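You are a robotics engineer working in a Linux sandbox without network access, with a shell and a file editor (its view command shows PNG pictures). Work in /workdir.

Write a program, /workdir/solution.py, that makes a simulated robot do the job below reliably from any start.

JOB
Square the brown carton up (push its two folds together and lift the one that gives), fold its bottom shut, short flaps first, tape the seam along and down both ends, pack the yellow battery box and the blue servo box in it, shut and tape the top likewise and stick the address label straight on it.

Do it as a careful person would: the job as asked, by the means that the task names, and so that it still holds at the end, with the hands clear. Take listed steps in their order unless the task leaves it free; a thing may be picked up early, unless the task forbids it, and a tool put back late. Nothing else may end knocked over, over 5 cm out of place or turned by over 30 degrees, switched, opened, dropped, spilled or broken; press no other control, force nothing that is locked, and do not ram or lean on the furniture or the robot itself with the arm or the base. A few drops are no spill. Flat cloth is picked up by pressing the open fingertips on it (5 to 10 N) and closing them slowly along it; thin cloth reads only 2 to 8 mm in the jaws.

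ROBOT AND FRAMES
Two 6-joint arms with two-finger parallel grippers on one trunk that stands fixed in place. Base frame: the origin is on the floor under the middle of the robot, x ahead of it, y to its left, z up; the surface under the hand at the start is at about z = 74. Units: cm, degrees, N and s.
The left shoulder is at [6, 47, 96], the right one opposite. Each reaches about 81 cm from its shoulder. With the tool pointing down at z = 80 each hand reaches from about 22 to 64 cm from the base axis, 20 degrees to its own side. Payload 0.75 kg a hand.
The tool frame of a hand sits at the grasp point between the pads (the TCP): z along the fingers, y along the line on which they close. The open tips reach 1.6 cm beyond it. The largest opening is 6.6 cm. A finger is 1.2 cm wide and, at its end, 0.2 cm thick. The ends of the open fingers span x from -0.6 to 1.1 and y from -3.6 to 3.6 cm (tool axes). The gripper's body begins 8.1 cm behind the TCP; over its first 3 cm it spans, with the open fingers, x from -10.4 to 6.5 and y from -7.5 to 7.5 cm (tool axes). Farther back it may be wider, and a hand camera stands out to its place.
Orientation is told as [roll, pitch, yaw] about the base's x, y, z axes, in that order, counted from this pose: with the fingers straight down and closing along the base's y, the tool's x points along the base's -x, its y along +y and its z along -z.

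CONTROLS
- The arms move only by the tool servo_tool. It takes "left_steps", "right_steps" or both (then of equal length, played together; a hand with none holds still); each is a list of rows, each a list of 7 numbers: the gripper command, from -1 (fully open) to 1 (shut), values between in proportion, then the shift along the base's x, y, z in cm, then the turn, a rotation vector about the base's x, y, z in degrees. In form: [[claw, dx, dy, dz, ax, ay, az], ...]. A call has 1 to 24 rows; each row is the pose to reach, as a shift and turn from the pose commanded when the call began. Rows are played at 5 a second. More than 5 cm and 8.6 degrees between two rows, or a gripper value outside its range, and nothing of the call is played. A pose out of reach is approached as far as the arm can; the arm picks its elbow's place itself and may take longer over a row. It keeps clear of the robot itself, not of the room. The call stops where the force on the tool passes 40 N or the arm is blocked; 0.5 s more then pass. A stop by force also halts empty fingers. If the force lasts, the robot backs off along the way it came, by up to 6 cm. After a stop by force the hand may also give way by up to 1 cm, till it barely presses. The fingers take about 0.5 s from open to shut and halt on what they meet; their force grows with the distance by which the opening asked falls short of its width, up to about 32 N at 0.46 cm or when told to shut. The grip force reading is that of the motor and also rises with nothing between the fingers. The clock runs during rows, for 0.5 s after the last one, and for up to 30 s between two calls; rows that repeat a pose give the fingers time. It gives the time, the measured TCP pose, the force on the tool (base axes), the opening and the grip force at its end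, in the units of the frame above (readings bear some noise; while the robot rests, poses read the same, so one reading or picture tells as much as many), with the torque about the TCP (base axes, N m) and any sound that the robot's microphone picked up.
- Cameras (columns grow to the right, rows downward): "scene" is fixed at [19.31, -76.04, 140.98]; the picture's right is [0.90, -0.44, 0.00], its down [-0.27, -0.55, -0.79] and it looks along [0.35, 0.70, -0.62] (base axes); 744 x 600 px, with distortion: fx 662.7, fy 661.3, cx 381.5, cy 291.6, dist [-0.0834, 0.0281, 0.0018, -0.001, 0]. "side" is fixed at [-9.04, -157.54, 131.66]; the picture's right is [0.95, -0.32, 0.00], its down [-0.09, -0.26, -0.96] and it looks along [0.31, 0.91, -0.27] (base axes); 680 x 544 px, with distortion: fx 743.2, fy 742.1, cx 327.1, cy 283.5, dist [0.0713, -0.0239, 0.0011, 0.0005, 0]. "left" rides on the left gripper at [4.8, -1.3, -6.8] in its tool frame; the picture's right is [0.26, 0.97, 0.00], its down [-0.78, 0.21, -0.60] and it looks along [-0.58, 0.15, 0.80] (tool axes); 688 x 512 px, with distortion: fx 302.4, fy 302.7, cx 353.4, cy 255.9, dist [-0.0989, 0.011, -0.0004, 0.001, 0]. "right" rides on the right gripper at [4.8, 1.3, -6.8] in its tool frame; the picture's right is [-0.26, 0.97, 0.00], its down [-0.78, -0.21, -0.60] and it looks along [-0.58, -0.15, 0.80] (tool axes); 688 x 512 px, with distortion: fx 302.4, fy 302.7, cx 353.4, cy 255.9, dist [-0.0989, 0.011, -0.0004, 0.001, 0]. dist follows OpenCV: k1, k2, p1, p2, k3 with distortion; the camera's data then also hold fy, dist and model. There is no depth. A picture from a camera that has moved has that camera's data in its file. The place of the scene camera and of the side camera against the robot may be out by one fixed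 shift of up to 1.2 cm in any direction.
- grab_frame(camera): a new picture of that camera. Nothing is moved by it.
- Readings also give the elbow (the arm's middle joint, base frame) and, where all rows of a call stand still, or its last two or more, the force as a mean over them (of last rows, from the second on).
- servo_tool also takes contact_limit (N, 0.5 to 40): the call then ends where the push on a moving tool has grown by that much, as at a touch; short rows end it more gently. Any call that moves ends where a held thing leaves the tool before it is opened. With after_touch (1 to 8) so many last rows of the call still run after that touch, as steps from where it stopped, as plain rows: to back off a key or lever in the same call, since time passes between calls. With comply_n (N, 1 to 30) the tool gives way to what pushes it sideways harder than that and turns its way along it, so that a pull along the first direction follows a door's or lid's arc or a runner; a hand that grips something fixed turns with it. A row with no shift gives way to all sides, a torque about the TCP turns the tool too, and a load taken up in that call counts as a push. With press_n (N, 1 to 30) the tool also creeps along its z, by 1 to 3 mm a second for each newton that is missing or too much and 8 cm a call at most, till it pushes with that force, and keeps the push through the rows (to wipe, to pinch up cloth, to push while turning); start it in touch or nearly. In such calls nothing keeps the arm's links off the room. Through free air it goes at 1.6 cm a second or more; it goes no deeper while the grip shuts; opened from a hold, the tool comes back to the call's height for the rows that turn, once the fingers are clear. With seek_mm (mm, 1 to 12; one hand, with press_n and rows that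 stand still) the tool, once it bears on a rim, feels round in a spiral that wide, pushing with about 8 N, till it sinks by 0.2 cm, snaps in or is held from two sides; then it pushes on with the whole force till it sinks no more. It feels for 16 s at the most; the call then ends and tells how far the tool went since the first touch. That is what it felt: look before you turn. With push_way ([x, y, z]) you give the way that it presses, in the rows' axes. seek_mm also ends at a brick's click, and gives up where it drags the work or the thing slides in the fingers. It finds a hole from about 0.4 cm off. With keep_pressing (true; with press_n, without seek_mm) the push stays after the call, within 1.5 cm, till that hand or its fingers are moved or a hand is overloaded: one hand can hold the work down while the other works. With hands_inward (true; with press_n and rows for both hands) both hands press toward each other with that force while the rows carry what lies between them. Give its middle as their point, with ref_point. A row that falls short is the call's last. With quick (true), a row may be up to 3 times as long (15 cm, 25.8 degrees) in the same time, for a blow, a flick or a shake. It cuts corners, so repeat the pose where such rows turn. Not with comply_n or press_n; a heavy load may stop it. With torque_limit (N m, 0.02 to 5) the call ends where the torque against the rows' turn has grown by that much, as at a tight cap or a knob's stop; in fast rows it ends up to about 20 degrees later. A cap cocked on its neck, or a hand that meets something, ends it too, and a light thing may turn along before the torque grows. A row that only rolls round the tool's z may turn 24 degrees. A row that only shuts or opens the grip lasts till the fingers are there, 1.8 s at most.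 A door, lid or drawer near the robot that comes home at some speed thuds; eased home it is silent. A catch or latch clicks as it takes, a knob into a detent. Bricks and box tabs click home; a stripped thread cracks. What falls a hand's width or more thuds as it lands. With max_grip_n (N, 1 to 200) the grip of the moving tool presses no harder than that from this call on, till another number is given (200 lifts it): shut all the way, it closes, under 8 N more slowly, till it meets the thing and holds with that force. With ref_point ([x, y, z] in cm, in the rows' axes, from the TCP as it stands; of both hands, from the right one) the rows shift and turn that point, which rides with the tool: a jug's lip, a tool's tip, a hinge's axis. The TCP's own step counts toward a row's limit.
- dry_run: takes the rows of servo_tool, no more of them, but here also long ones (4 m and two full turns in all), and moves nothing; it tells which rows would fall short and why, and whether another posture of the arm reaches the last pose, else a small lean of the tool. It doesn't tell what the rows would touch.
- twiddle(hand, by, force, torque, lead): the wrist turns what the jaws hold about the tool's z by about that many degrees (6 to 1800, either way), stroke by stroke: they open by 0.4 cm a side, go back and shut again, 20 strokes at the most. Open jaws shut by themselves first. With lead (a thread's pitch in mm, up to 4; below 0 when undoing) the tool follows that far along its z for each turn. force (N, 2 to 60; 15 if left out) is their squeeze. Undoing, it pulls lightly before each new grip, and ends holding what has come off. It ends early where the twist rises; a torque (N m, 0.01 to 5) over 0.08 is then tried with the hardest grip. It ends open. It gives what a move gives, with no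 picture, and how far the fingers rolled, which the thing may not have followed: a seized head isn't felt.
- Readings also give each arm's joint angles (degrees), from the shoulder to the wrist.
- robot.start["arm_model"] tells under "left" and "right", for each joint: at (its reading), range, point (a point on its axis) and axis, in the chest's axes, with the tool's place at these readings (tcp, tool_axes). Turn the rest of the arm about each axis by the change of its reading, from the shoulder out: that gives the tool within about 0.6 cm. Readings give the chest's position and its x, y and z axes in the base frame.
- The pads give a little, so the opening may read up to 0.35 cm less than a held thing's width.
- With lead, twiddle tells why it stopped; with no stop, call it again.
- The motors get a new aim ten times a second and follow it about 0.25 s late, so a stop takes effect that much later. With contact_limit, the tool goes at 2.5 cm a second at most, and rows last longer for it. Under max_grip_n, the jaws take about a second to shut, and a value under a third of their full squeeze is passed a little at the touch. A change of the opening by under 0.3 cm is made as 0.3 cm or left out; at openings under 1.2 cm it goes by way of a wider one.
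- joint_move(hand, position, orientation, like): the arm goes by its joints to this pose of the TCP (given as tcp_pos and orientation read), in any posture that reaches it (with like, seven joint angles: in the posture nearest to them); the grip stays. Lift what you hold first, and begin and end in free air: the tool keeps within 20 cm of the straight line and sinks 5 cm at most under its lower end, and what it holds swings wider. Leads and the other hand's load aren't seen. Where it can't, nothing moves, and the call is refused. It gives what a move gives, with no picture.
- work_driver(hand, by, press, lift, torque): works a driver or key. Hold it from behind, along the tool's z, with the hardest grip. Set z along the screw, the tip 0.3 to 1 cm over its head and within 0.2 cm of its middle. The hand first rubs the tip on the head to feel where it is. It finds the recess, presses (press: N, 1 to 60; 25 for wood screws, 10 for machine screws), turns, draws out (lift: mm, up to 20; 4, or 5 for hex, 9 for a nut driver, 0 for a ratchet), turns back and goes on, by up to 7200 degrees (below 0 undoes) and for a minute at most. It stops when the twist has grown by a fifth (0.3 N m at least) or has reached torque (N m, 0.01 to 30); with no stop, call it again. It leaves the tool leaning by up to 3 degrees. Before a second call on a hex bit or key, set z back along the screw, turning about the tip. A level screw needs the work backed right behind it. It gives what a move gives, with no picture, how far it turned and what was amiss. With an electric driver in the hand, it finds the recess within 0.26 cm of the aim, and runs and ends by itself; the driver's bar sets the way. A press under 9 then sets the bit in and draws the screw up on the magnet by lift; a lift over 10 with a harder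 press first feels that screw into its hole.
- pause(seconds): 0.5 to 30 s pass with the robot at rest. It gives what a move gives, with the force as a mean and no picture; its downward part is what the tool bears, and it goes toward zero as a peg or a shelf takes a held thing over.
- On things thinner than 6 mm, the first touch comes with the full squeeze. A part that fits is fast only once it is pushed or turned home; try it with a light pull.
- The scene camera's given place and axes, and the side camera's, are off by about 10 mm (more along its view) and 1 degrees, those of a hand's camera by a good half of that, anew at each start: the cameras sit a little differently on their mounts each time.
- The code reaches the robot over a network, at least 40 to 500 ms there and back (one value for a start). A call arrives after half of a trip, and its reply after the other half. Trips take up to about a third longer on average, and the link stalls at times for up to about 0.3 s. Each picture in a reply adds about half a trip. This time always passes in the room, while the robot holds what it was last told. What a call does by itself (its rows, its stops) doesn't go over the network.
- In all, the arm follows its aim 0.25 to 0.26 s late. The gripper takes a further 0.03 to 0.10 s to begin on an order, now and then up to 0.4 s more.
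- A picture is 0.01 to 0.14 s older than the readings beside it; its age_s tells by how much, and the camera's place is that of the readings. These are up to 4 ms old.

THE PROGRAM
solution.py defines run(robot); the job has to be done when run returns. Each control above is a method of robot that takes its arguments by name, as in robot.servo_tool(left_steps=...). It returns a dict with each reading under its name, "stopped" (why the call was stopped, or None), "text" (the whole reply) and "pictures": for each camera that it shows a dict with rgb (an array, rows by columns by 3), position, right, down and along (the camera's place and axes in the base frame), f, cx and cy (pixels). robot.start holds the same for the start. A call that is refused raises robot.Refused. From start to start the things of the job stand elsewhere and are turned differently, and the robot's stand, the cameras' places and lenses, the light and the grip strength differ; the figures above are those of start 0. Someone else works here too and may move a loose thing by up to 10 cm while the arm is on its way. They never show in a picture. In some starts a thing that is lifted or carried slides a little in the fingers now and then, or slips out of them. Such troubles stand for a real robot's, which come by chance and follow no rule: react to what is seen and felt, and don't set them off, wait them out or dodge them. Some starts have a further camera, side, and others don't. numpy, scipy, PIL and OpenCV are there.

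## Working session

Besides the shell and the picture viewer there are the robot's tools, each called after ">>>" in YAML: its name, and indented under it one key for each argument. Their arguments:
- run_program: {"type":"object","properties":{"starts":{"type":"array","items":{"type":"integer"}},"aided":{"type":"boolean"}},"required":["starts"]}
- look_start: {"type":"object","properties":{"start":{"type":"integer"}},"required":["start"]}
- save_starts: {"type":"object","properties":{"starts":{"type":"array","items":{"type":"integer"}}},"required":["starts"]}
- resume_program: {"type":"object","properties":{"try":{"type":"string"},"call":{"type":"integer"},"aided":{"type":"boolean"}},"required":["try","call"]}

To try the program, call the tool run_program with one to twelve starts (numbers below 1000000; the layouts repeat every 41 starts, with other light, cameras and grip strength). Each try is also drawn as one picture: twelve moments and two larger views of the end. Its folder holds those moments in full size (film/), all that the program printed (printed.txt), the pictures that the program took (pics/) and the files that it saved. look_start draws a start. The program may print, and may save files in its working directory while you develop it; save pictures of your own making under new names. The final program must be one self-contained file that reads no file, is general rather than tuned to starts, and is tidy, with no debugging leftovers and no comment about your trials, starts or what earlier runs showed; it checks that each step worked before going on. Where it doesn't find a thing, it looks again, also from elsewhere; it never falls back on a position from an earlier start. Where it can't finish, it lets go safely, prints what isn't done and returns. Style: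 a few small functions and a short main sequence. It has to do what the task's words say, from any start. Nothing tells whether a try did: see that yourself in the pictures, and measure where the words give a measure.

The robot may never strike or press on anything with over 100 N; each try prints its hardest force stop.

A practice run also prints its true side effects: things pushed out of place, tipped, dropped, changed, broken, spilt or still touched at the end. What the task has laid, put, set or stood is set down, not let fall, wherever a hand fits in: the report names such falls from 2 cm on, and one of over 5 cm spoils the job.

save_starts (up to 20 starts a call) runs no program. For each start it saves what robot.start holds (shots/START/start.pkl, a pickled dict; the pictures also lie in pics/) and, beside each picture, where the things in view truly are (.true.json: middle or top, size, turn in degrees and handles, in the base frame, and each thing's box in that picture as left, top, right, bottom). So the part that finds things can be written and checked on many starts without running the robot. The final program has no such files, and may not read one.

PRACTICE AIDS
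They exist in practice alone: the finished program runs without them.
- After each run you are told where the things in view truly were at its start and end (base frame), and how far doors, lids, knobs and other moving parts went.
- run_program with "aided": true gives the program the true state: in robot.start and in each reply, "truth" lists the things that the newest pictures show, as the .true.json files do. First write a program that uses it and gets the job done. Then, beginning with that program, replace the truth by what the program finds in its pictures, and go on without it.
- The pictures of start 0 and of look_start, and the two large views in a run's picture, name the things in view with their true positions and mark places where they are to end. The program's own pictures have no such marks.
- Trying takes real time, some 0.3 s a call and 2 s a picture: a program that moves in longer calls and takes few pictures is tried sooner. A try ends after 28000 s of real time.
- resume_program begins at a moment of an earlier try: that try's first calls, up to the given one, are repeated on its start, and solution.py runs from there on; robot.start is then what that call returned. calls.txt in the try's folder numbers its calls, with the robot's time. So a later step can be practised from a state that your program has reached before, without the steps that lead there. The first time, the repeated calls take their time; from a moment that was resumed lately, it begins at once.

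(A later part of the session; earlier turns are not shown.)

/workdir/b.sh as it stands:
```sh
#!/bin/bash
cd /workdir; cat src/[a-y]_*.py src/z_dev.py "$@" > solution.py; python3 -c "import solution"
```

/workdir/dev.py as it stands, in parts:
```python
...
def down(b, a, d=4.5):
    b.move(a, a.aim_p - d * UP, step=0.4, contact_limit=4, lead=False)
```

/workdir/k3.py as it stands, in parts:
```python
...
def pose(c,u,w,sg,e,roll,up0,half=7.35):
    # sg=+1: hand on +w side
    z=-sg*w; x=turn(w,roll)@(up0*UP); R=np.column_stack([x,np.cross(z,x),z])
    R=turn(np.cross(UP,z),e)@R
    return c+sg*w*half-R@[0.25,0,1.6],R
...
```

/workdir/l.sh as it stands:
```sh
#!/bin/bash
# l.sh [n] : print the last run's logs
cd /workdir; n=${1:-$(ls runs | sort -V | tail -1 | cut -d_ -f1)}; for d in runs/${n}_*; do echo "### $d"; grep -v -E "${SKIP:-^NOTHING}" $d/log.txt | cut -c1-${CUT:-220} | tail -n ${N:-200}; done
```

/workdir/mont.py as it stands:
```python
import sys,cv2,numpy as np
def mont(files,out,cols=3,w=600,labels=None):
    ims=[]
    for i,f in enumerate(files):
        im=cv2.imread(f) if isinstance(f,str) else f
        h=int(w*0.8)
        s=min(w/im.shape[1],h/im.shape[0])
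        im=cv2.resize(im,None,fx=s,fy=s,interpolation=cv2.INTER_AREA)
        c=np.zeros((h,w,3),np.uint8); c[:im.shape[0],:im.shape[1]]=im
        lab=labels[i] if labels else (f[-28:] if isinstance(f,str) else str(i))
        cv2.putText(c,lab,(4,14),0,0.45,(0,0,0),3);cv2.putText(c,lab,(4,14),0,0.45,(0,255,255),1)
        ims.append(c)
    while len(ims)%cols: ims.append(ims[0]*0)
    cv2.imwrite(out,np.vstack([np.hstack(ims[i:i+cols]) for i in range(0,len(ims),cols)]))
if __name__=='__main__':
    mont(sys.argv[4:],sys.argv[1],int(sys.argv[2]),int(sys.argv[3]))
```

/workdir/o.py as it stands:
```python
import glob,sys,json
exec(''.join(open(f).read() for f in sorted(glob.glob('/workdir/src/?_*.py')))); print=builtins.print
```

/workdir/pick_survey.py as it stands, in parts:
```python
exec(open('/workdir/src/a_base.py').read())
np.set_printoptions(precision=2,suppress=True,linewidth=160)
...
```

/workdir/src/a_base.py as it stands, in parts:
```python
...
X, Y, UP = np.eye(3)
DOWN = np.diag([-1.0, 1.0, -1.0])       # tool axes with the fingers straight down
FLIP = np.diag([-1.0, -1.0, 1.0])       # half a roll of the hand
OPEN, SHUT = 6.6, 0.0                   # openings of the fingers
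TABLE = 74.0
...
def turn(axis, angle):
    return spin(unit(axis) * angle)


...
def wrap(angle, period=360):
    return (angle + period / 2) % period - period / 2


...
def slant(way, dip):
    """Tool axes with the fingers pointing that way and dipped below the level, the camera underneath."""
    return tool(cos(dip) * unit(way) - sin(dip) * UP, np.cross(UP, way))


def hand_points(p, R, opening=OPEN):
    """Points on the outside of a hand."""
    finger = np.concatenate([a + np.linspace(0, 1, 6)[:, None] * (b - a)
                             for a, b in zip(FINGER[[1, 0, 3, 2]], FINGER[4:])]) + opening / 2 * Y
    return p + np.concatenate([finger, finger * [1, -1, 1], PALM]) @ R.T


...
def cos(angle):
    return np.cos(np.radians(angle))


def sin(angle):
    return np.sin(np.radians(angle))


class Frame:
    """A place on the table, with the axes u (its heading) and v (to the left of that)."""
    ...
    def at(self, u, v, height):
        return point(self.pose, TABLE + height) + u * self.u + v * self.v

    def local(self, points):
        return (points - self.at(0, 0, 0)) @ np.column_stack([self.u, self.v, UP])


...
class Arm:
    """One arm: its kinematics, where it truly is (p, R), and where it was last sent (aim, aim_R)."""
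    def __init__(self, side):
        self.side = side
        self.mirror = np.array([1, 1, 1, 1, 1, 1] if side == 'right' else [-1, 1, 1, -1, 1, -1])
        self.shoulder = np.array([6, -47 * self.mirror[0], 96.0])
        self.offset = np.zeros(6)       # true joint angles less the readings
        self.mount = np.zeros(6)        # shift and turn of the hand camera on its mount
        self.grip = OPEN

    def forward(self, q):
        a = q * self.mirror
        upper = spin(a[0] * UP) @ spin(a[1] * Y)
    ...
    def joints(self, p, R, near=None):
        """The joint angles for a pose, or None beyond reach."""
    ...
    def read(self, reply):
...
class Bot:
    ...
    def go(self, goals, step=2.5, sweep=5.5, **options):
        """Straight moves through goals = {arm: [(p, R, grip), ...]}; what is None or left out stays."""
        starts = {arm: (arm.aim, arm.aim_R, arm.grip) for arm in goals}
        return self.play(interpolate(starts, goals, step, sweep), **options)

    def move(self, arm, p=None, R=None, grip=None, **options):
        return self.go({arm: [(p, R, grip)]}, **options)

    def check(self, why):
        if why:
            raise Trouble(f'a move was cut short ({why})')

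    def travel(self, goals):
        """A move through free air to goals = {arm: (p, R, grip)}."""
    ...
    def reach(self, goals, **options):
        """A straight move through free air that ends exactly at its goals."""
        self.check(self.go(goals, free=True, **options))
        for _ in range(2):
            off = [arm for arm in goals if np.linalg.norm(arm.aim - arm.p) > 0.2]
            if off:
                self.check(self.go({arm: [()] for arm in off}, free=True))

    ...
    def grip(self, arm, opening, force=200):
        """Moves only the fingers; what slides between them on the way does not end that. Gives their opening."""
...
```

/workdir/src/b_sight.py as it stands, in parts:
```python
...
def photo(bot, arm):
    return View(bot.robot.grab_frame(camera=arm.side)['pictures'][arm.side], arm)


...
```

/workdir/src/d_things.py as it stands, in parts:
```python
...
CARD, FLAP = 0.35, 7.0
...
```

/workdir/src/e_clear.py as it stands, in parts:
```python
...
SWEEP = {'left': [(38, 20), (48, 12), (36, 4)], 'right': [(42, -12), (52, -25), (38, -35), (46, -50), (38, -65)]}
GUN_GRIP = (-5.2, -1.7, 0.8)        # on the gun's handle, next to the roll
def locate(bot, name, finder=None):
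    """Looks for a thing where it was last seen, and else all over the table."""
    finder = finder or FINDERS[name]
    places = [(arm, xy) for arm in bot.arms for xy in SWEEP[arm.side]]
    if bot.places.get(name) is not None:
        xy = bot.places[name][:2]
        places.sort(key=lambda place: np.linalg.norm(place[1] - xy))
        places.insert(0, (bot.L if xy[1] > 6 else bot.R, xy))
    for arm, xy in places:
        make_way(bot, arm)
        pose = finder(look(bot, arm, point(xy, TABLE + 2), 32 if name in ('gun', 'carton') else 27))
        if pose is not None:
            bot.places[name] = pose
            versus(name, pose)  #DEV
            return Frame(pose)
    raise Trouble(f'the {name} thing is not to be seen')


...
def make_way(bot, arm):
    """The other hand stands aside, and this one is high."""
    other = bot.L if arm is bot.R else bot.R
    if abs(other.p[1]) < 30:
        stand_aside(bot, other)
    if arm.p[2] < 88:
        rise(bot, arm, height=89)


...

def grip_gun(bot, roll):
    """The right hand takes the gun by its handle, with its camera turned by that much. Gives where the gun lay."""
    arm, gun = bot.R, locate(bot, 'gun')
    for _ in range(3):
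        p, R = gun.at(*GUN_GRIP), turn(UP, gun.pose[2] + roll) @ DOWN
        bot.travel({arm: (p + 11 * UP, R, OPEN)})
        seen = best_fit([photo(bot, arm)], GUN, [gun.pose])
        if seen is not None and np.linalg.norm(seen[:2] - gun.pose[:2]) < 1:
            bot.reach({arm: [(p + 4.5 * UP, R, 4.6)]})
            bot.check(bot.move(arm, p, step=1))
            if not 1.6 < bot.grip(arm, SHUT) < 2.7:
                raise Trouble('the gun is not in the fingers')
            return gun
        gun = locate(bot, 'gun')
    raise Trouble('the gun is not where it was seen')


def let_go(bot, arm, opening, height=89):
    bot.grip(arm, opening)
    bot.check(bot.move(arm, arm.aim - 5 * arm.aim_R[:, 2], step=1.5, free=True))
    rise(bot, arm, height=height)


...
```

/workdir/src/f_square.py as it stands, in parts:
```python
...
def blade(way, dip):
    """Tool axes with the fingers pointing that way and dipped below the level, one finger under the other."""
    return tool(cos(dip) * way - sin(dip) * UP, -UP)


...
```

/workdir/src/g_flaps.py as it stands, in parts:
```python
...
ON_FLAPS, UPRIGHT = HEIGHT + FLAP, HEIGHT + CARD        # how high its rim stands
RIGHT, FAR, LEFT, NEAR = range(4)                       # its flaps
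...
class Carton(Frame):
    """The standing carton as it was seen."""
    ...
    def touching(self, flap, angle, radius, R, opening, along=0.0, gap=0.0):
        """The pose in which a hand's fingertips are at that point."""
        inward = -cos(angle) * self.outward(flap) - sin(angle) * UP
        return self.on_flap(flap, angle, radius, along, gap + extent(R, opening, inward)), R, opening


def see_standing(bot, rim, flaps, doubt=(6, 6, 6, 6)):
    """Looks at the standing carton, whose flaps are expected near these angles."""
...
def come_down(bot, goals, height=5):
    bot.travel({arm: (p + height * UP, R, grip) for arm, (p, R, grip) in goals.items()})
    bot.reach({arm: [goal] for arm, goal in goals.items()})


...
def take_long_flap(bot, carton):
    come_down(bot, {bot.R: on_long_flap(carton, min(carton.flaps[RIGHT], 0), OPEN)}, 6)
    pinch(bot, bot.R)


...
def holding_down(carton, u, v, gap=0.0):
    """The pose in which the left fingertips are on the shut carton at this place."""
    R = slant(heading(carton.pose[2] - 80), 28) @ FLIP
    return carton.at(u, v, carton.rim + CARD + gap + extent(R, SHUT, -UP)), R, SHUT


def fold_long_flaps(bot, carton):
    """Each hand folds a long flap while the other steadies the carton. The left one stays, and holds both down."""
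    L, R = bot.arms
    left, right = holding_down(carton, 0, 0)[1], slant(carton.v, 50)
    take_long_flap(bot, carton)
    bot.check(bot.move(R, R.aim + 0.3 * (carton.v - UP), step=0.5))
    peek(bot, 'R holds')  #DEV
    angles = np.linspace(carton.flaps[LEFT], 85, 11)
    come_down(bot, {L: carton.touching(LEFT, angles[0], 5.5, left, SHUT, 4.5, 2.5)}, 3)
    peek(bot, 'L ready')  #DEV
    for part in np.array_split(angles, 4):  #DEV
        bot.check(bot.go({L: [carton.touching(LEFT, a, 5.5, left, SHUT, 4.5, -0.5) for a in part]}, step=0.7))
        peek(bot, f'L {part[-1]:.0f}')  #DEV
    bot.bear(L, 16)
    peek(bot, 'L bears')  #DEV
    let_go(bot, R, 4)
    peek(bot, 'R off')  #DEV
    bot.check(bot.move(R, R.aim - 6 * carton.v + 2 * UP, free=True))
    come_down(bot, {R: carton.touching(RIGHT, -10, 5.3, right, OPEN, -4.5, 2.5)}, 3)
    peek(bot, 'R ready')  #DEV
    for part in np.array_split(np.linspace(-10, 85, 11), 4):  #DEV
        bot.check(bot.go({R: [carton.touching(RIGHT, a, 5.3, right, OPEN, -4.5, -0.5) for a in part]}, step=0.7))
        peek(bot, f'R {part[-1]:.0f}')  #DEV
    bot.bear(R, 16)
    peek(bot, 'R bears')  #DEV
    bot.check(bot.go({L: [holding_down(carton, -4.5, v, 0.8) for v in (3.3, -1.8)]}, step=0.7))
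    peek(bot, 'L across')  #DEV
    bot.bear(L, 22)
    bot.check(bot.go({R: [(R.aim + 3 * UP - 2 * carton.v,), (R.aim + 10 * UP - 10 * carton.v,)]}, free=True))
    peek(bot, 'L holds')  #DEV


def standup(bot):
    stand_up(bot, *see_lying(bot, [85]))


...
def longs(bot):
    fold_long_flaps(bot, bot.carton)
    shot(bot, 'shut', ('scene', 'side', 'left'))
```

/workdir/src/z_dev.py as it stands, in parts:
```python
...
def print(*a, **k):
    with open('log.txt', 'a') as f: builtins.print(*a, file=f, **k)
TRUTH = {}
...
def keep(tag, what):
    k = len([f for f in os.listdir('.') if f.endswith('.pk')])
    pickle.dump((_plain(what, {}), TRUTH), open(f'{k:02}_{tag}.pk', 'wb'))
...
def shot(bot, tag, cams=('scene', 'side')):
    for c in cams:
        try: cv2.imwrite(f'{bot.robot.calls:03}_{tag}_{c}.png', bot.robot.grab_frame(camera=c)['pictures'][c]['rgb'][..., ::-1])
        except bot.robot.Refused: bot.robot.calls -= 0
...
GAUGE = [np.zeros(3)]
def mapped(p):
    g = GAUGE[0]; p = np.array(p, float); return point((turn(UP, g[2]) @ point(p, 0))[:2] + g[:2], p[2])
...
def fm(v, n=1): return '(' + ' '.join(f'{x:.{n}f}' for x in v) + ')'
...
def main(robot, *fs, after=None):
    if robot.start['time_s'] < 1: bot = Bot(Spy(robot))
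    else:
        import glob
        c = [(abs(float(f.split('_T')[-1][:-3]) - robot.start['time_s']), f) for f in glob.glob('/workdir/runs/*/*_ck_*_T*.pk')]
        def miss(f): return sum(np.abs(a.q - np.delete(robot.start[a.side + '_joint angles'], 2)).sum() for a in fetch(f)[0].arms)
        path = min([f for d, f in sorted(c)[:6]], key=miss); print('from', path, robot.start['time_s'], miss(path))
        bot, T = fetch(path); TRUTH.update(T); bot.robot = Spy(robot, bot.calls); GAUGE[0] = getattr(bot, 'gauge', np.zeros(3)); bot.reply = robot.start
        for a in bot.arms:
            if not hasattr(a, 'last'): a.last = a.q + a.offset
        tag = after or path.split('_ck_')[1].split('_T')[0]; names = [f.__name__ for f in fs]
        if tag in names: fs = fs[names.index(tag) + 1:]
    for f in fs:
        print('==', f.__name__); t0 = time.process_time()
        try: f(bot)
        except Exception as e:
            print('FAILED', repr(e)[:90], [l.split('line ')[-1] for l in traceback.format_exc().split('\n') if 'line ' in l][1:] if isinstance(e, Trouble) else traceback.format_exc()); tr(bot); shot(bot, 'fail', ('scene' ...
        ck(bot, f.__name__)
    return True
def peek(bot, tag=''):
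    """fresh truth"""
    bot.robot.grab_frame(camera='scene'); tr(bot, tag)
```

```bash
cd /workdir
python3 - <<'E'
s=open('src/g_flaps.py').read()
a=s.index('def fold_long_flaps'); b=s.index('def standup(bot):')
s=s[:a]+'''def fold_long_flaps(bot, carton):
    """Each hand folds a long flap while the other steadies the carton. The left one stays, and holds both down."""
    def folding(flap, R, opening, press):
        along, start = 4.5 if flap == LEFT else -4.5, min(carton.flaps[flap], 0)
        return [carton.touching(flap, start, 5.5, R, opening, along, 2.5)] + [
            carton.touching(flap, a, np.interp(a, (30, 90), (5.5, 4.3)), R, opening, along,
                            np.interp(a, (70, 90), (-0.5, -press))) for a in np.linspace(start, 90, 11)]

    L, R = bot.arms
    left, right = folding(LEFT, holding_down(carton, 0, 0)[1], SHUT, 2.6), folding(RIGHT, slant(carton.v, 50), OPEN, 1.4)
    take_long_flap(bot, carton)
    come_down(bot, {L: left[0]}, 3)
    bot.check(bot.go({L: left}, step=0.7))
    peek(bot, 'L folded')  #DEV
    let_go(bot, R, 4)
    bot.check(bot.move(R, R.aim - 6 * carton.v + 2 * UP, free=True))
    come_down(bot, {R: right[0]}, 3)
    bot.check(bot.go({R: right}, step=0.7))
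    peek(bot, 'R folded')  #DEV
    bot.check(bot.go({L: [holding_down(carton, -4.5, v, gap) for v, gap in ((2.7, 0.7), (-0.8, 0.7), (-0.8, -3))]},
                     step=0.7))
    L.busy = True
    peek(bot, 'L across')  #DEV
    bot.check(bot.go({R: [(R.aim + 4 * UP - 2 * carton.v,), (R.aim + 12 * UP - 10 * carton.v,)]}, free=True))
    peek(bot, 'L holds')  #DEV


'''+s[b:]
s=s.replace('''    shot(bot, 'shut', ('scene', 'side', 'left'))
''','''    shot(bot, 'shut', ('side', 'left'))
    bot.carton = see_standing(bot, ON_FLAPS, (90, 100, 86, 100), (2, 2, 2, 2))
''')
open('src/g_flaps.py','w').write(s)
s=open('src/a_base.py').read()
s=s.replace('''        self.grip = OPEN

''','''        self.grip = OPEN
        self.busy = False               # holding the carton down

''',1)
open('src/a_base.py','w').write(s)
s=open('src/e_clear.py').read()
s=s.replace("if abs(other.p[1]) < 30:","if abs(other.p[1]) < 30 and not other.busy:")
s=s.replace("for arm in bot.arms for xy in SWEEP[arm.side]]","for arm in bot.arms for xy in SWEEP[arm.side] if not arm.busy]")
open('src/e_clear.py','w').write(s)
s=open('src/z_dev.py').read()
s=s.replace("if not hasattr(a, 'last'): a.last = a.q + a.offset","if not hasattr(a, 'busy'): a.busy = False")
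s+='''def gt(bot, tag=''):
    """the gun's roller: by the hand's pose and by the truth"""
    bot.robot.grab_frame(camera='side' if 'side' in bot.robot.start.get('pictures', {'side': 0}) or True else 'scene'); c, R = bot.carton, bot.R
    t = TRUTH['red tape gun']; G = R.R @ GUN_HOLD.T; mid = R.p - 2.1 * R.R[:, 2] - G @ HELD; top = np.array([0, 0, c.rim + CARD])
    Ga = R.aim_R @ GUN_HOLD.T; aim = R.aim - 2.1 * R.aim_R[:, 2] + Ga @ (ROLLER - HELD)
    walls = [TRUTH[n] for n in ('left wall', 'right wall')]
    print(f'[{bot.robot.calls}] {tag} aim{fm(c.local(aim) - top)} roller{fm(c.local(mid + G @ ROLLER) - top)} gunerr{fm(c.local(mapped(t["centre"])) - c.local(mid))} low {t["foot_top_z"][0] + 1.2 - TABLE - top[2]:.1f} t{t["tilt"]} F{fm(c.local(R.force) - c.local(0 * UP), 0)} w {R.width} q{fm(R.q, 0)} C{fm(c.local(mapped(np.mean([w["centre"] for w in walls], 0)))[:2])} {wrap(TRUTH["brown carton"]["yaw"] + GAUGE[0][2] - c.pose[2], 180):.0f}',
          *[f'{TRUTH[n]["now"]:.0f}' for n in TRUTH if n.startswith(('front', 'back')) and 'flap' in n])
'''
open('src/z_dev.py','w').write(s)
open('src/h_tape.py','w').write('''

# ---------------------------------------------------------------- taping

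PIVOT = 38                                          # the lifted gun swings in the fingers till it rests on the hand
GUN_HOLD = turn(Y, -PIVOT) @ DOWN @ FLIP            # the tool axes in the gun's, then
HELD, ROLLER = np.array([-5.2, -1.7, 0]), np.array([14.15, -5.05, 0])       # from the gun's middle


def swinging(gun, angle):
    """The hand's pose when the gun is lifted by that angle with its front end on the table."""
    return (gun.at(*GUN_GRIP) + 20 * (1 - cos(angle)) * gun.u + 20 * sin(angle) * UP,
            turn(UP, gun.pose[2]) @ DOWN @ FLIP)


def lift_gun(bot):
    gun = grip_gun(bot, 180)
    bot.check(bot.go({bot.R: [swinging(gun, a) for a in (15, 30, PIVOT)]}, step=1.2))
    bot.check(bot.move(bot.R, bot.R.aim + 15 * UP, free=True))


def lay_gun(bot):
    gun = Frame(bot.parking['gun'])
    p, R = swinging(gun, PIVOT)
    bot.travel({bot.R: (p + 15 * UP, R, SHUT)})
    bot.reach({bot.R: [(p + 3 * UP,)]})
    bot.check(bot.go({bot.R: [swinging(gun, a) for a in (PIVOT, 30, 15, 0)]}, step=0.8))
    let_go(bot, bot.R, 4.6)
    bot.places['gun'] = gun.pose


def rolling(carton, u, up, tilt, v=0.0):
    """The hand's pose when the gun's roller is at this place from the middle of the seam, its handle tilted up."""
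    axes = turn(carton.v, tilt) @ np.column_stack([carton.u, UP, -carton.v])
    R = axes @ GUN_HOLD
    return carton.at(u, v, carton.rim + CARD + up) + axes @ (HELD - ROLLER) + 2.1 * R[:, 2], R, SHUT


def gun_up(bot):
    lift_gun(bot)
    gt(bot, 'lifted')
    bot.travel({bot.R: rolling(bot.carton, 14.5, 6, 78, -12)})
    bot.reach({bot.R: [rolling(bot.carton, 14.5, 4, 78)]})
    gt(bot, 'hang')
    shot(bot, 'hang', ('side', 'left', 'right'))
''')
E
cat > e.py <<'E'
def run(robot):
    main(robot, take_stock, park_gun, park_boxes, bring_carton, start_carton, squeeze, squeeze2, standup, shorts, shorts2, turned, longs, gun_up)
E
./b.sh e.py; cat > /tmp/k.py <<'E'
exec(open('/workdir/o.py').read())
L,R=Arm('left'),Arm('right')
for rim in (ON_FLAPS,UPRIGHT):
    c=Carton(np.array([37.5,-11,-18,90,0,100,-15,100.]),rim)
    for a in [(14.5,6,78,-12),(14.5,4,78),(14.5,-5.5,78),(9.5,-5.5,78),(9.5,2,78),(0,-1,75),(-11,-1,72),(-13.5,1,60),(-14,.5,45),(-14.5,0,28),(-9,-2,28),(-9,-7,28),(-15,-6.5,28),(-18,0,40),(-18,6,60)]:
        p,Rr,_=rolling(c,*a); h=hand_points(p,Rr,2.2); k=np.argmin(np.maximum(h[:,0]-17,h[:,2]-83))
        print(rim,a,p,R.joints(p,Rr),'plat',h[k])
E
python3 /tmp/k.py
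```

```text
16.1 (14.5, 6, 78, -12) [ 47.64 -25.17 114.81] [ 10.89  -2.93  89.96  45.05  62.55 -77.39] plat [ 46.3  -25.45 113.67]
16.1 (14.5, 4, 78) [ 51.35 -13.76 112.81] [ 25.55  10.98  76.15  37.33  52.78 -64.44] plat [ 45.8  -22.96 112.22]
16.1 (14.5, -5.5, 78) [ 51.35 -13.76 103.31] [ 25.55  12.9   91.77  48.88  39.87 -81.  ] plat [ 40.78 -19.33 106.43]
16.1 (9.5, -5.5, 78) [ 46.59 -12.21 103.31] [ 30.74   6.62 100.43  48.3   34.55 -78.49] plat [ 36.02 -17.79 106.43]
16.1 (9.5, 2, 78) [ 46.59 -12.21 110.81] [ 30.74   4.14  89.07  36.92  44.81 -63.8 ] plat [ 41.05 -21.41 110.22]
16.1 (0, -1, 75) [ 36.64  -8.98 107.76] [ 46.    -6.7  108.01  25.17  28.4  -50.02] plat [ 35.36  -9.28 106.56]
16.1 (-11, -1, 72) [ 25.27  -5.29 107.66] [ 69.34 -12.53 114.6  -20.69  25.74   2.82] plat [ 24.05  -5.6  106.4 ]
16.1 (-13.5, 1, 60) [ 19.34  -3.36 108.76] [ 86.58 -10.79 112.92 -52.76  38.57  30.7 ] plat [ 18.39  -3.76 107.31]
16.1 (-14, 0.5, 45) [ 14.81  -1.89 106.09] [ 99.62  -3.15 114.23 -73.14  51.7   45.55] plat [  3.89  -7.35 104.17]
16.1 (-14.5, 0, 28) [ 10.55  -0.5  101.89] [109.28   9.6  113.67 -85.08  65.95  52.26] plat [ 0.54 -6.26 97.51]
16.1 (-9, -2, 28) [15.78 -2.2  99.89] [101.64   7.11 121.95 -92.5   59.66  58.61] plat [ 5.77 -7.96 95.51]
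16.1 (-9, -7, 28) [15.78 -2.2  94.89] [101.64  14.12 124.52 -98.    60.54  69.61] plat [ 5.77 -7.96 90.51]
16.1 (-15, -6.5, 28) [10.08 -0.35 95.39] [109.91  17.96 116.68 -89.78  65.93  64.71] plat [ 0.06 -6.1  91.01]
16.1 (-18, 0, 40) [  9.78  -0.25 104.62] [108.33   4.23 109.99 -75.75  60.89  49.22] plat [ -0.94  -5.78 101.96]
16.1 (-18, 6, 60) [ 15.06  -1.97 113.76] [ 94.66  -9.29 101.75 -49.24  50.88  27.21] plat [ 14.11  -2.37 112.31]
9.45 (14.5, 6, 78, -12) [ 47.64 -25.17 108.16] [ 10.89  -2.2  101.87  50.88  54.06 -88.42] plat [ 42.09 -34.37 107.57]
9.45 (14.5, 4, 78) [ 51.35 -13.76 106.16] [ 25.55  11.75  87.82  44.7   43.36 -75.41] plat [ 40.78 -19.33 109.28]
9.45 (14.5, -5.5, 78) [ 51.35 -13.76  96.66] [ 25.55  17.27  98.87  61.65  33.28 -96.84] plat [ 40.78 -19.33  99.78]
9.45 (9.5, -5.5, 78) [ 46.59 -12.21  96.66] [ 30.74  11.5  107.5   64.87  27.88 -97.79] plat [ 36.02 -17.79  99.78]
9.45 (9.5, 2, 78) [ 46.59 -12.21 104.16] [ 30.74   6.18  99.33  46.67  35.59 -76.5 ] plat [ 41.05 -21.41 103.57]
9.45 (0, -1, 75) [ 36.64  -8.98 101.11] [ 46.    -2.82 117.03  42.17  17.53 -68.39] plat [ 31.13 -18.19 100.39]
9.45 (-11, -1, 72) [ 25.27  -5.29 101.01] [ 69.34  -8.32 123.76 -39.41  13.99  22.6 ] plat [24.05 -5.6  99.75]
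9.45 (-13.5, 1, 60) [ 19.34  -3.36 102.11] [ 86.58  -6.62 121.99 -69.24  32.06  50.79] plat [ 18.39  -3.76 100.66]
9.45 (-14, 0.5, 45) [14.81 -1.89 99.44] [ 99.62   2.87 121.24 -83.76  49.07  62.14] plat [ 3.89 -7.35 97.52]
9.45 (-14.5, 0, 28) [10.55 -0.5  95.24] [109.28  17.74 117.44 -90.47  65.49  65.32] plat [ 0.54 -6.26 90.86]
9.45 (-9, -2, 28) [15.78 -2.2  93.24] [101.64  16.71 125.   -99.7   61.01  73.09] plat [ 5.77 -7.96 88.86]
9.45 (-9, -7, 28) [15.78 -2.2  88.24] [ 101.64   25.22  125.33 -104.33   62.86   82.9 ] plat [ 5.77 -7.96 83.86]
9.45 (-15, -6.5, 28) [10.08 -0.35 88.74] [109.91  27.91 117.67 -94.63  66.36  76.68] plat [ 0.06 -6.1  84.36]
9.45 (-18, 0, 40) [ 9.78 -0.25 97.97] [108.33  10.67 115.87 -82.84  58.59  63.23] plat [-0.94 -5.78 95.31]
9.45 (-18, 6, 60) [ 15.06  -1.97 107.11] [ 94.66  -7.37 112.61 -58.9   43.34  41.34] plat [ 14.11  -2.37 105.66]
```

>>> resume_program:
  try: "091_start38"
  call: 391
  aided: true

```text
start 38: the program ran to its end; ended at 945 s after 51 calls; force stops 0; side effects: parcel gun is still touched; parcel back bottom is still touched; picture: runs/093_start38/film.png
truly, at the start (base frame, cm): brown carton middle [39.0, 0.8, 74.2], turned -100.0 degrees; yellow battery box middle [49.6, 15.2, 75.7], turned -89.0 degrees; brown carton inside top [35.1, 1.5, 81.3], turned -100.0 degrees; blue servo box middle [59.3, -1.3, 75.4], turned 58.0 degrees; address label middle [58.0, 18.0, 81.5], turned -90.0 degrees; brown carton back wall middle [36.6, -13.0, 75.1], turned to 178.0 degrees (shut 90.0, open 0.0); brown carton back bottom flap middle [28.6, -11.6, 75.1], turned to 0.0 degrees (shut 90.0, open 0.0); brown carton right wall middle [36.0, -16.0, 74.4], turned to 2.0 degrees (shut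 90.0, open 0.0); brown carton right bottom flap middle [28.4, -14.6, 74.4], turned to -0.0 degrees (shut 90.0, open 0.0); brown carton back top flap middle [44.6, -14.4, 75.1], turned to 0.0 degrees (shut 90.0, open 0.0); brown carton right top flap middle [43.7, -17.3, 74.4], turned to -0.0 degrees (shut 90.0, open 0.0); brown carton front bottom flap middle [31.0, 2.2, 74.2], turned to 0.0 degrees (shut 90.0, open 0.0); brown carton left wall middle [39.5, 3.7, 74.8], turned to 2.0 degrees (shut 90.0, open 0.0); brown carton left bottom flap middle [31.9, 5.1, 74.8], turned to 0.0 degrees (shut 90.0, open 0.0); brown carton front top flap middle [47.0, -0.6, 74.2], turned to 0.0 degrees (shut 90.0, open 0.0); brown carton left top flap middle [47.2, 2.4, 74.8], turned to 0.0 degrees (shut 90.0, open 0.0)
truly, at the end (base frame, cm): brown carton middle [35.3, -16.8, 85.6], turned -22.0 degrees; yellow battery box middle [46.9, -43.2, 75.7], turned 179.0 degrees; blue servo box middle [34.3, -43.3, 75.4], turned 180.0 degrees; address label middle [58.0, 18.0, 81.5], turned -90.0 degrees; brown carton left bottom flap middle [31.8, -7.7, 89.1], turned to 101.7 degrees (shut 90.0, open 0.0); brown carton front bottom flap middle [36.1, -14.9, 93.1], turned to 34.5 degrees (shut 90.0, open 0.0); brown carton back bottom flap middle [39.4, -6.8, 90.1], turned to 91.2 degrees (shut 90.0, open 0.0); red tape gun middle [52.8, -18.2, 110.3], turned -92.0 degrees; brown carton left wall middle [28.6, -6.4, 85.6], turned to 89.5 degrees (shut 90.0, open 0.0); brown carton back wall middle [40.7, -3.5, 85.6], turned to 90.5 degrees (shut 90.0, open 0.0); brown carton right bottom flap middle [44.3, -12.6, 88.9], turned to 104.5 degrees (shut 90.0, open 0.0); brown carton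 left top flap middle [28.6, -6.4, 77.9], turned to 0.2 degrees (shut 90.0, open 0.0); brown carton front top flap middle [35.4, -16.6, 77.5], turned to 4.0 degrees (shut 90.0, open 0.0); brown carton right wall middle [47.5, -13.9, 85.6], turned to 89.5 degrees (shut 90.0, open 0.0); brown carton back top flap middle [40.5, -4.1, 77.5], turned to 9.8 degrees (shut 90.0, open 0.0); brown carton right top flap middle [47.5, -14.0, 77.9], turned to 0.2 degrees (shut 90.0, open 0.0)
truly, parts that move: brown carton back wall turns from 90 (shut) to 0 (open) degrees: 178 at the start, 90.5 to 178 on the way, 90.5 at the end; brown carton back bottom flap turns from 90 (shut) to 0 (open) degrees: 0 at the start, -11.6 to 91.2 on the way, 91.2 at the end; brown carton right wall turns from 90 (shut) to 0 (open) degrees: 2 at the start, 2 to 89.5 on the way, 89.5 at the end; brown carton right bottom flap turns from 90 (shut) to 0 (open) degrees: -0 at the start, -0 to 104.8 on the way, 104.5 at the end; brown carton back top flap turns from 90 (shut) to 0 (open) degrees: 0 at the start, 0 to 19.3 on the way, 9.8 at the end; brown carton right top flap turns from 90 (shut) to 0 (open) degrees: -0 at the start, -0 to 0.2 on the way, 0.2 at the end; brown carton front bottom flap turns from 90 (shut) to 0 (open) degrees: 0 at the start, -1.1 to 64.6 on the way, 34.5 at the end; brown carton left wall turns from 90 (shut) to 0 (open) degrees: 2 at the start, 2 to 89.5 on the way, 89.5 at the end
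```

```bash
cd /workdir; cat > m.sh <<'E'
#!/bin/bash
# m.sh cols width pattern... : montage of the last run's pictures
cd /workdir; rm -f v/a.png; d=${D:-runs/$(ls runs | sort -V | tail -1)}; c=$1; w=$2; shift 2; f=""; for p in "$@"; do f="$f $(ls $d/*$p*.png 2>/dev/null)"; done; python3 mont.py v/a.png $c $w $f
E
chmod +x m.sh; ./l.sh; ./m.sh 3 520 shut hang fail
```

```text
### runs/093_start38
from /workdir/runs/091_start38/02_ck_turned_T834.1.pk 834.1 0.0
== longs
[400] L folded L(-3.6 2.3 16.5) lag(-0.6 0.4 -2.1) F(3 -2 13) R(-0.3 -7.1 19.9) lag(-0.1 -0.0 0.1) F(-2 -3 0) bbf=91 btf=2 lbf=101 lw=87 rbf=101 C(34.6 -18.3 85.7) -20 t90
[409] R folded L(-3.5 2.7 16.1) lag(-0.6 0.0 -1.7) F(0 0 13) R(-4.6 -1.9 17.9) lag(-0.3 -0.7 -2.1) F(-0 -3 20) bbf=91 btf=19 fbf=62 ftf=-2 lbf=99 lw=87 rbf=101 C(35.6 -15.5 85.6) -21 t92
[411] L across L(-3.2 0.1 15.9) lag(-1.3 -0.9 -1.9) F(-4 14 15) R(-4.3 -2.1 17.8) lag(-0.5 -0.6 -2.0) F(1 -12 29) bbf=91 btf=16 fbf=65 ftf=-1 lbf=99 lw=88 rbf=99 C(35.8 -15.8 85.6) -21 t91
[413] L holds L(-3.6 -0.5 15.9) lag(-0.9 -0.3 -2.0) F(0 3 14) bbf=91 btf=12 fbf=34 ftf=2 lbf=99 lw=89 rbf=104 C(35.5 -16.3 85.6) -21 t90
   standing [ 38.37  -9.8  -21.23  92.17  82.9  109.06  85.37 111.34] 0.8
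[419] seen L(-3.6 -0.6 15.9) lag(-0.9 -0.2 -2.0) F(1 2 14) bbf=91 btf=11 fbf=34 ftf=3 lbf=100 lw=89 rbf=104 C(35.5 -16.4 85.6) -22 t90
CKPT longs call 420 time 899.9
== gun_up
   fits [ 45.21 -57.59   0.48] 1.01
   seen gun [ 45.21 -57.59   0.48] err [ 0.02 -0.14] -0.9 z 76.9
   fits [ 45.24 -57.69   0.69] 0.95
[433] lifted aim(38.8 -41.5 1.9) roller(38.7 -41.5 0.8) gunerr(1.2 0.6 2.8) low 8.5 t8 F(1 -0 -8) w 2.17 q(-18 10 84 -0 88 164) C(-0.2 -0.2) -0 91 10 34 4
[438] hang aim(14.5 0.0 4.0) roller(14.4 0.0 4.0) gunerr(0.0 -2.4 0.9) low 5.5 t59 F(-7 -7 -7) w 2.17 q(26 12 75 34 51 -58) C(-0.2 -0.2) -0 91 10 34 4
CKPT gun_up call 442 time 944.9
```

View /workdir/v/a.png

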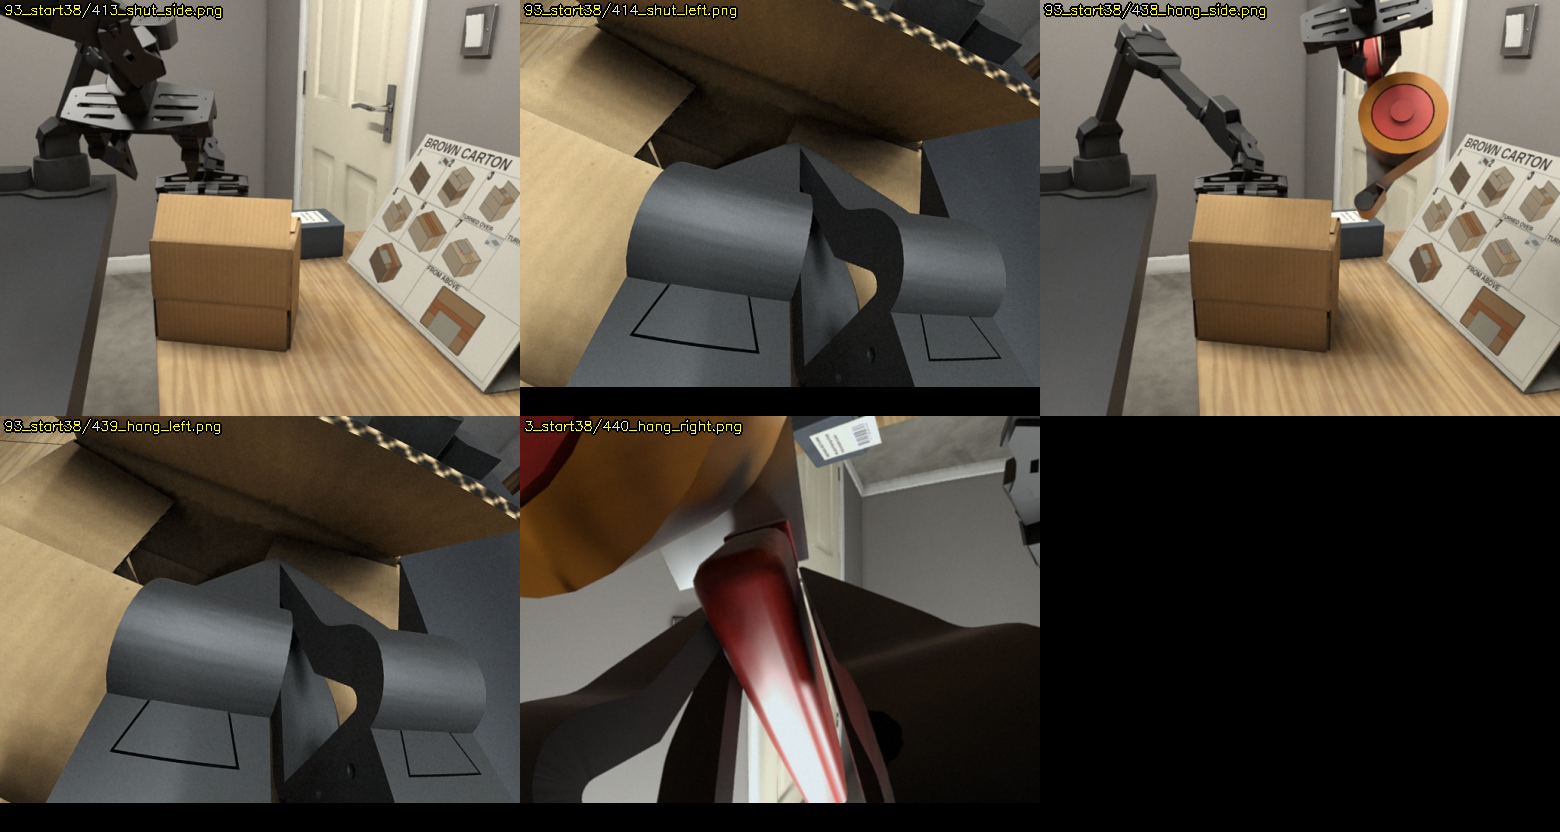

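```bash
cd /workdir
python3 - <<'E'
s=open('src/g_flaps.py').read()
a=s.index('def fold_long_flaps'); b=s.index('def standup(bot):')
s=s[:a]+'''def folding(carton, flap, start, R, opening, press):
    """A hand's path that folds a long flap from that angle on, and ends pressing on it."""
    def at(angle, gap):
        return carton.touching(flap, angle, np.interp(angle, (20, 80), (5.3, 4.2)), R, opening,
                               4.5 if flap == LEFT else -4.5, gap)

    return [at(start, 2.5)] + [at(a, np.interp(a, (70, 90), (-0.5, -press))) for a in np.linspace(start, 90, 11)]


def fold_long_flaps(bot, carton):
    """Each hand folds a long flap while the other steadies the carton. The left one stays, and holds both down."""
    (L, R), astride_edge = bot.arms, blade(-carton.v, 45)
    left = [(p + OPEN / 2 * astride_edge[:, 1], astride_edge, OPEN)
            for p, _, _ in folding(carton, LEFT, min(carton.flaps[LEFT], 0), astride_edge, SHUT, 2)]
    right = folding(carton, RIGHT, min(carton.flaps[RIGHT], 0), slant(carton.v, 50), OPEN, 1.4)
    again = folding(carton, LEFT, 35, holding_down(carton, 0, 0)[1], SHUT, 0)[:-1]
    take_long_flap(bot, carton)
    come_down(bot, {L: left[0]}, 3)
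    bot.check(bot.go({L: left}, step=0.7))
    peek(bot, 'L folded')  #DEV
    let_go(bot, R, 4)
    peek(bot, 'R off')  #DEV
    bot.check(bot.move(R, R.aim - 6 * carton.v + 2 * UP, free=True))
    come_down(bot, {R: right[0]}, 3)
    for part in (right[:4], right[4:8], right[8:]):  #DEV
        bot.check(bot.go({R: part}, step=0.7))
        peek(bot, 'R folds')  #DEV
    bot.check(bot.go({L: left[-2:3:-1] + [(left[0][0] + 5 * UP,)]}, step=1.5, free=True))
    peek(bot, 'L off')  #DEV
    come_down(bot, {L: again[0]}, 3)
    bot.check(bot.go({L: again + [holding_down(carton, -4.5, -1.3, gap) for gap in (0.5, -3)]}, step=0.7))
    L.busy = True
    peek(bot, 'L across')  #DEV
    bot.check(bot.go({R: [(R.aim + 4 * UP - 2 * carton.v,), (R.aim + 12 * UP - 10 * carton.v,)]}, free=True))
    peek(bot, 'L holds')  #DEV


'''+s[b:]
open('src/g_flaps.py','w').write(s)
s=open('src/e_clear.py').read()
s=s.replace("if not 1.6 < bot.grip(arm, SHUT) < 2.7:","if not 1.6 < bot.grip(arm, SHUT, force) < 2.7:").replace("def grip_gun(bot, roll):","def grip_gun(bot, roll, force=200):")
open('src/e_clear.py','w').write(s)
s=open('src/h_tape.py').read()
s=s.replace("grip_gun(bot, 180)","grip_gun(bot, 180, 12)").replace('''bot.R.aim + 15 * UP, free=True))
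''','''bot.R.aim + 3 * UP, step=1))
    gt(bot, 'swung')  #DEV
    bot.grip(bot.R, SHUT)
    bot.check(bot.move(bot.R, bot.R.aim + 12 * UP, free=True))
''')
s=s.replace("    shot(bot, 'hang', ('side', 'left', 'right'))","    shot(bot, 'hang', ('side', 'left', 'right'))\n    keep('hang', [photo(bot, bot.R)])")
open('src/h_tape.py','w').write(s)
E
./b.sh e.py; cat > /tmp/k.py <<'E'
exec(open('/workdir/o.py').read())
L,R=Arm('left'),Arm('right')
for rim in (ON_FLAPS,UPRIGHT):
    c=Carton(np.array([37,-12,-20,90,0,100,-15,100.]),rim); B=blade(-c.v,45)
    for p,_,_ in folding(c,LEFT,-12,B,SHUT,2)[::3]+folding(c,LEFT,-12,B,SHUT,2)[-1:]: p=p+3.3*B[:,1]; print(rim,c.local(p-3.3*B[:,1]),c.local(p+3.3*B[:,1]),L.joints(p,B))
E
python3 /tmp/k.py
```

```text
16.1 [-4.5  11.14 20.64] [-4.5  15.8  15.97] [39.76 29.49 83.26 49.94 60.4  -3.5 ]
16.1 [-4.5   6.25 21.35] [-4.5  10.92 16.68] [45.09 32.48 76.63 48.33 59.01  3.46]
16.1 [-4.5   3.79 19.87] [-4.5   8.46 15.21] [47.61 35.65 74.01 48.44 56.87  4.84]
16.1 [-4.5   2.88 17.61] [-4.5   7.54 12.94] [48.53 38.21 74.02 49.7  54.55  3.18]
16.1 [-4.5   2.8  14.66] [-4.5   7.47 10.  ] [48.6  40.8  75.34 51.97 52.02 -0.56]
9.45 [-4.5  11.14 13.99] [-4.5  15.8   9.32] [ 39.76  35.49  86.83  54.79  54.54 -12.49]
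9.45 [-4.5   6.25 14.7 ] [-4.5  10.92 10.03] [45.09 37.94 80.66 53.3  53.   -5.41]
9.45 [-4.5   3.79 13.22] [-4.5   8.46  8.56] [47.61 41.31 77.46 53.6  51.12 -3.91]
9.45 [-4.5   2.88 10.96] [-4.5   7.54  6.29] [48.53 44.4  76.43 55.06 49.28 -5.48]
9.45 [-4.5   2.8   8.01] [-4.5   7.47  3.35] [48.6  47.73 76.39 57.5  47.4  -9.09]
```

>>> resume_program:
  try: "091_start38"
  call: 391
  aided: true

```text
start 38: the program ran to its end; ended at 965 s after 67 calls; force stops 0; side effects: parcel back bottom is still touched; parcel front bottom is still touched; parcel gun is still touched; picture: runs/094_start38/film.png
truly, at the start (base frame, cm): brown carton middle [39.0, 0.8, 74.2], turned -100.0 degrees; yellow battery box middle [49.6, 15.2, 75.7], turned -89.0 degrees; brown carton inside top [35.1, 1.5, 81.3], turned -100.0 degrees; blue servo box middle [59.3, -1.3, 75.4], turned 58.0 degrees; address label middle [58.0, 18.0, 81.5], turned -90.0 degrees; brown carton back wall middle [36.6, -13.0, 75.1], turned to 178.0 degrees (shut 90.0, open 0.0); brown carton back bottom flap middle [28.6, -11.6, 75.1], turned to 0.0 degrees (shut 90.0, open 0.0); brown carton right wall middle [36.0, -16.0, 74.4], turned to 2.0 degrees (shut 90.0, open 0.0); brown carton right bottom flap middle [28.4, -14.6, 74.4], turned to -0.0 degrees (shut 90.0, open 0.0); brown carton back top flap middle [44.6, -14.4, 75.1], turned to 0.0 degrees (shut 90.0, open 0.0); brown carton right top flap middle [43.7, -17.3, 74.4], turned to -0.0 degrees (shut 90.0, open 0.0); brown carton front bottom flap middle [31.0, 2.2, 74.2], turned to 0.0 degrees (shut 90.0, open 0.0); brown carton left wall middle [39.5, 3.7, 74.8], turned to 2.0 degrees (shut 90.0, open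 0.0); brown carton left bottom flap middle [31.9, 5.1, 74.8], turned to 0.0 degrees (shut 90.0, open 0.0); brown carton front top flap middle [47.0, -0.6, 74.2], turned to 0.0 degrees (shut 90.0, open 0.0); brown carton left top flap middle [47.2, 2.4, 74.8], turned to 0.0 degrees (shut 90.0, open 0.0)
truly, at the end (base frame, cm): brown carton middle [34.2, -18.8, 85.6], turned -21.0 degrees; yellow battery box middle [46.9, -43.2, 75.7], turned 179.0 degrees; brown carton inside top [36.7, -12.1, 89.6], turned -21.0 degrees; blue servo box middle [34.3, -43.3, 75.4], turned 180.0 degrees; address label middle [58.0, 18.0, 81.5], turned -90.0 degrees; brown carton left bottom flap middle [30.7, -10.0, 88.9], turned to 104.3 degrees (shut 90.0, open 0.0); brown carton front bottom flap middle [35.4, -15.5, 90.2], turned to 90.7 degrees (shut 90.0, open 0.0); brown carton back bottom flap middle [38.6, -9.0, 90.3], turned to 89.2 degrees (shut 90.0, open 0.0); brown carton left wall middle [27.5, -8.6, 85.6], turned to 87.2 degrees (shut 90.0, open 0.0); red tape gun middle [53.0, -18.1, 108.6], turned 10.0 degrees; brown carton back wall middle [39.9, -5.7, 85.6], turned to 92.8 degrees (shut 90.0, open 0.0); brown carton right bottom flap middle [43.4, -14.5, 89.1], turned to 102.3 degrees (shut 90.0, open 0.0); brown carton left top flap middle [27.5, -8.6, 77.9], turned to 0.0 degrees (shut 90.0, open 0.0); brown carton right wall middle [46.6, -15.9, 85.6], turned to 87.2 degrees (shut 90.0, open 0.0); brown carton front top flap middle [34.3, -18.6, 77.5], turned to 3.6 degrees (shut 90.0, open 0.0); brown carton back top flap middle [40.0, -5.6, 77.5], turned to -1.7 degrees (shut 90.0, open 0.0)
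truly, parts that move: brown carton back wall turns from 90 (shut) to 0 (open) degrees: 178 at the start, 92.8 to 178 on the way, 92.8 at the end; brown carton back bottom flap turns from 90 (shut) to 0 (open) degrees: 0 at the start, -11.6 to 90.8 on the way, 89.2 at the end; brown carton right wall turns from 90 (shut) to 0 (open) degrees: 2 at the start, 2 to 87.2 on the way, 87.2 at the end; brown carton right bottom flap turns from 90 (shut) to 0 (open) degrees: -0 at the start, -0 to 104.8 on the way, 102.3 at the end; brown carton back top flap turns from 90 (shut) to 0 (open) degrees: 0 at the start, -1.7 to 0.7 on the way, -1.7 at the end; brown carton right top flap turns from 90 (shut) to 0 (open) degrees: -0 at the start, -0 to -0 on the way, 0 at the end; brown carton front bottom flap turns from 90 (shut) to 0 (open) degrees: 0 at the start, -1.1 to 90.7 on the way, 90.7 at the end; brown carton left wall turns from 90 (shut) to 0 (open) degrees: 2 at the start, 2 to 87.2 on the way, 87.2 at the end
```

```bash
cd /workdir; ./l.sh; ./m.sh 3 520 shut hang_ fail
```

```text
### runs/094_start38
from /workdir/runs/091_start38/02_ck_turned_T834.1.pk 834.1 0.0
== longs
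[400] L folded L(-3.7 4.9 13.8) lag(-0.4 0.2 -1.5) F(1 3 12) R(-0.4 -7.3 19.7) lag(-0.0 0.1 0.3) F(-1 -1 4) bbf=91 ftf=2 lbf=104 lw=87 rbf=105 C(34.4 -18.4 85.6) -21 t90
[404] R off L(-3.7 4.9 13.8) lag(-0.4 0.3 -1.5) F(1 2 13) bbf=91 ftf=2 lbf=104 lw=87 rbf=104 C(34.3 -18.4 85.6) -21 t90
[410] R folds L(-3.7 4.8 13.8) lag(-0.5 0.3 -1.5) F(-3 4 14) R(-4.8 -5.6 21.3) lag(-0.1 0.1 -0.1) F(-2 -11 2) bbf=91 fbf=23 ftf=2 lbf=104 lw=87 rbf=104 C(34.3 -18.4 85.6) -21 t90
[412] R folds L(-3.7 4.9 13.8) lag(-0.5 0.3 -1.5) F(-2 4 13) R(-4.7 -3.1 19.3) lag(-0.2 -0.1 -0.5) F(-0 -8 6) bbf=91 fbf=58 ftf=2 lbf=104 lw=87 rbf=104 C(34.3 -18.4 85.6) -21 t90
[414] R folds L(-3.7 4.8 13.8) lag(-0.5 0.3 -1.5) F(-3 3 14) R(-4.7 -2.4 17.0) lag(-0.2 -0.4 -1.2) F(2 -6 16) bbf=91 fbf=91 ftf=2 lbf=104 lw=87 rbf=104 C(34.3 -18.4 85.6) -21 t90
[416] L off L(-4.0 13.6 23.1) lag(-0.1 -0.0 0.1) F(10 -4 -0) R(-4.7 -2.4 17.0) lag(-0.1 -0.4 -1.2) F(1 -2 16) bbf=53 fbf=91 ftf=2 lbf=104 lw=87 rbf=104 C(34.4 -18.4 85.6) -21 t90
[423] L across L(-4.2 -1.7 16.4) lag(-0.3 0.4 -2.4) F(2 0 13) R(-4.7 -2.4 17.0) lag(-0.2 -0.4 -1.2) F(1 -2 15) bbf=89 fbf=91 ftf=2 lbf=104 lw=87 rbf=104 C(34.4 -18.4 85.6) -21 t90
[425] L holds L(-4.2 -1.7 16.4) lag(-0.3 0.4 -2.4) F(1 0 15) bbf=89 btf=-2 fbf=91 ftf=4 lbf=104 lw=87 rbf=103 C(34.3 -18.6 85.6) -21 t90
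   standing [ 37.11 -12.11 -20.29  88.49  88.95  90.75  88.5  117.38] 0.79
[431] seen L(-4.2 -1.7 16.4) lag(-0.3 0.4 -2.4) F(-0 1 15) bbf=89 btf=-2 fbf=91 ftf=4 lbf=104 lw=87 rbf=103 C(34.3 -18.6 85.6) -21 t90
CKPT longs call 432 time 914.5
== gun_up
   fits [ 45.26 -57.61   0.43] 1.00
   seen gun [ 45.26 -57.61   0.43] err [ 0.07 -0.16] -1.0 z 76.9
   fits [ 45.18 -57.63   0.91] 0.95
[445] swung aim(38.6 -39.5 -10.1) roller(38.1 -39.4 -11.3) gunerr(0.7 0.5 -0.7) low -15.5 t48 F(2 0 -10) w 2.26 q(-18 15 100 0 67 164) C(-0.0 0.0) -0 89 -2 91 4
[448] lifted aim(38.6 -39.5 1.9) roller(38.2 -39.4 0.8) gunerr(0.7 0.5 -0.7) low -3.5 t48 F(2 0 -8) w 2.2 q(-18 9 84 0 88 164) C(-0.0 0.0) -0 89 -2 91 4
[453] hang aim(14.5 -0.0 4.0) roller(14.4 0.0 4.1) gunerr(0.6 0.2 -0.9) low 2.8 t95 F(-6 -6 -8) w 2.2 q(24 8 80 38 52 -62) C(-0.0 0.0) -0 89 -2 91 4
CKPT gun_up call 458 time 964.4
```

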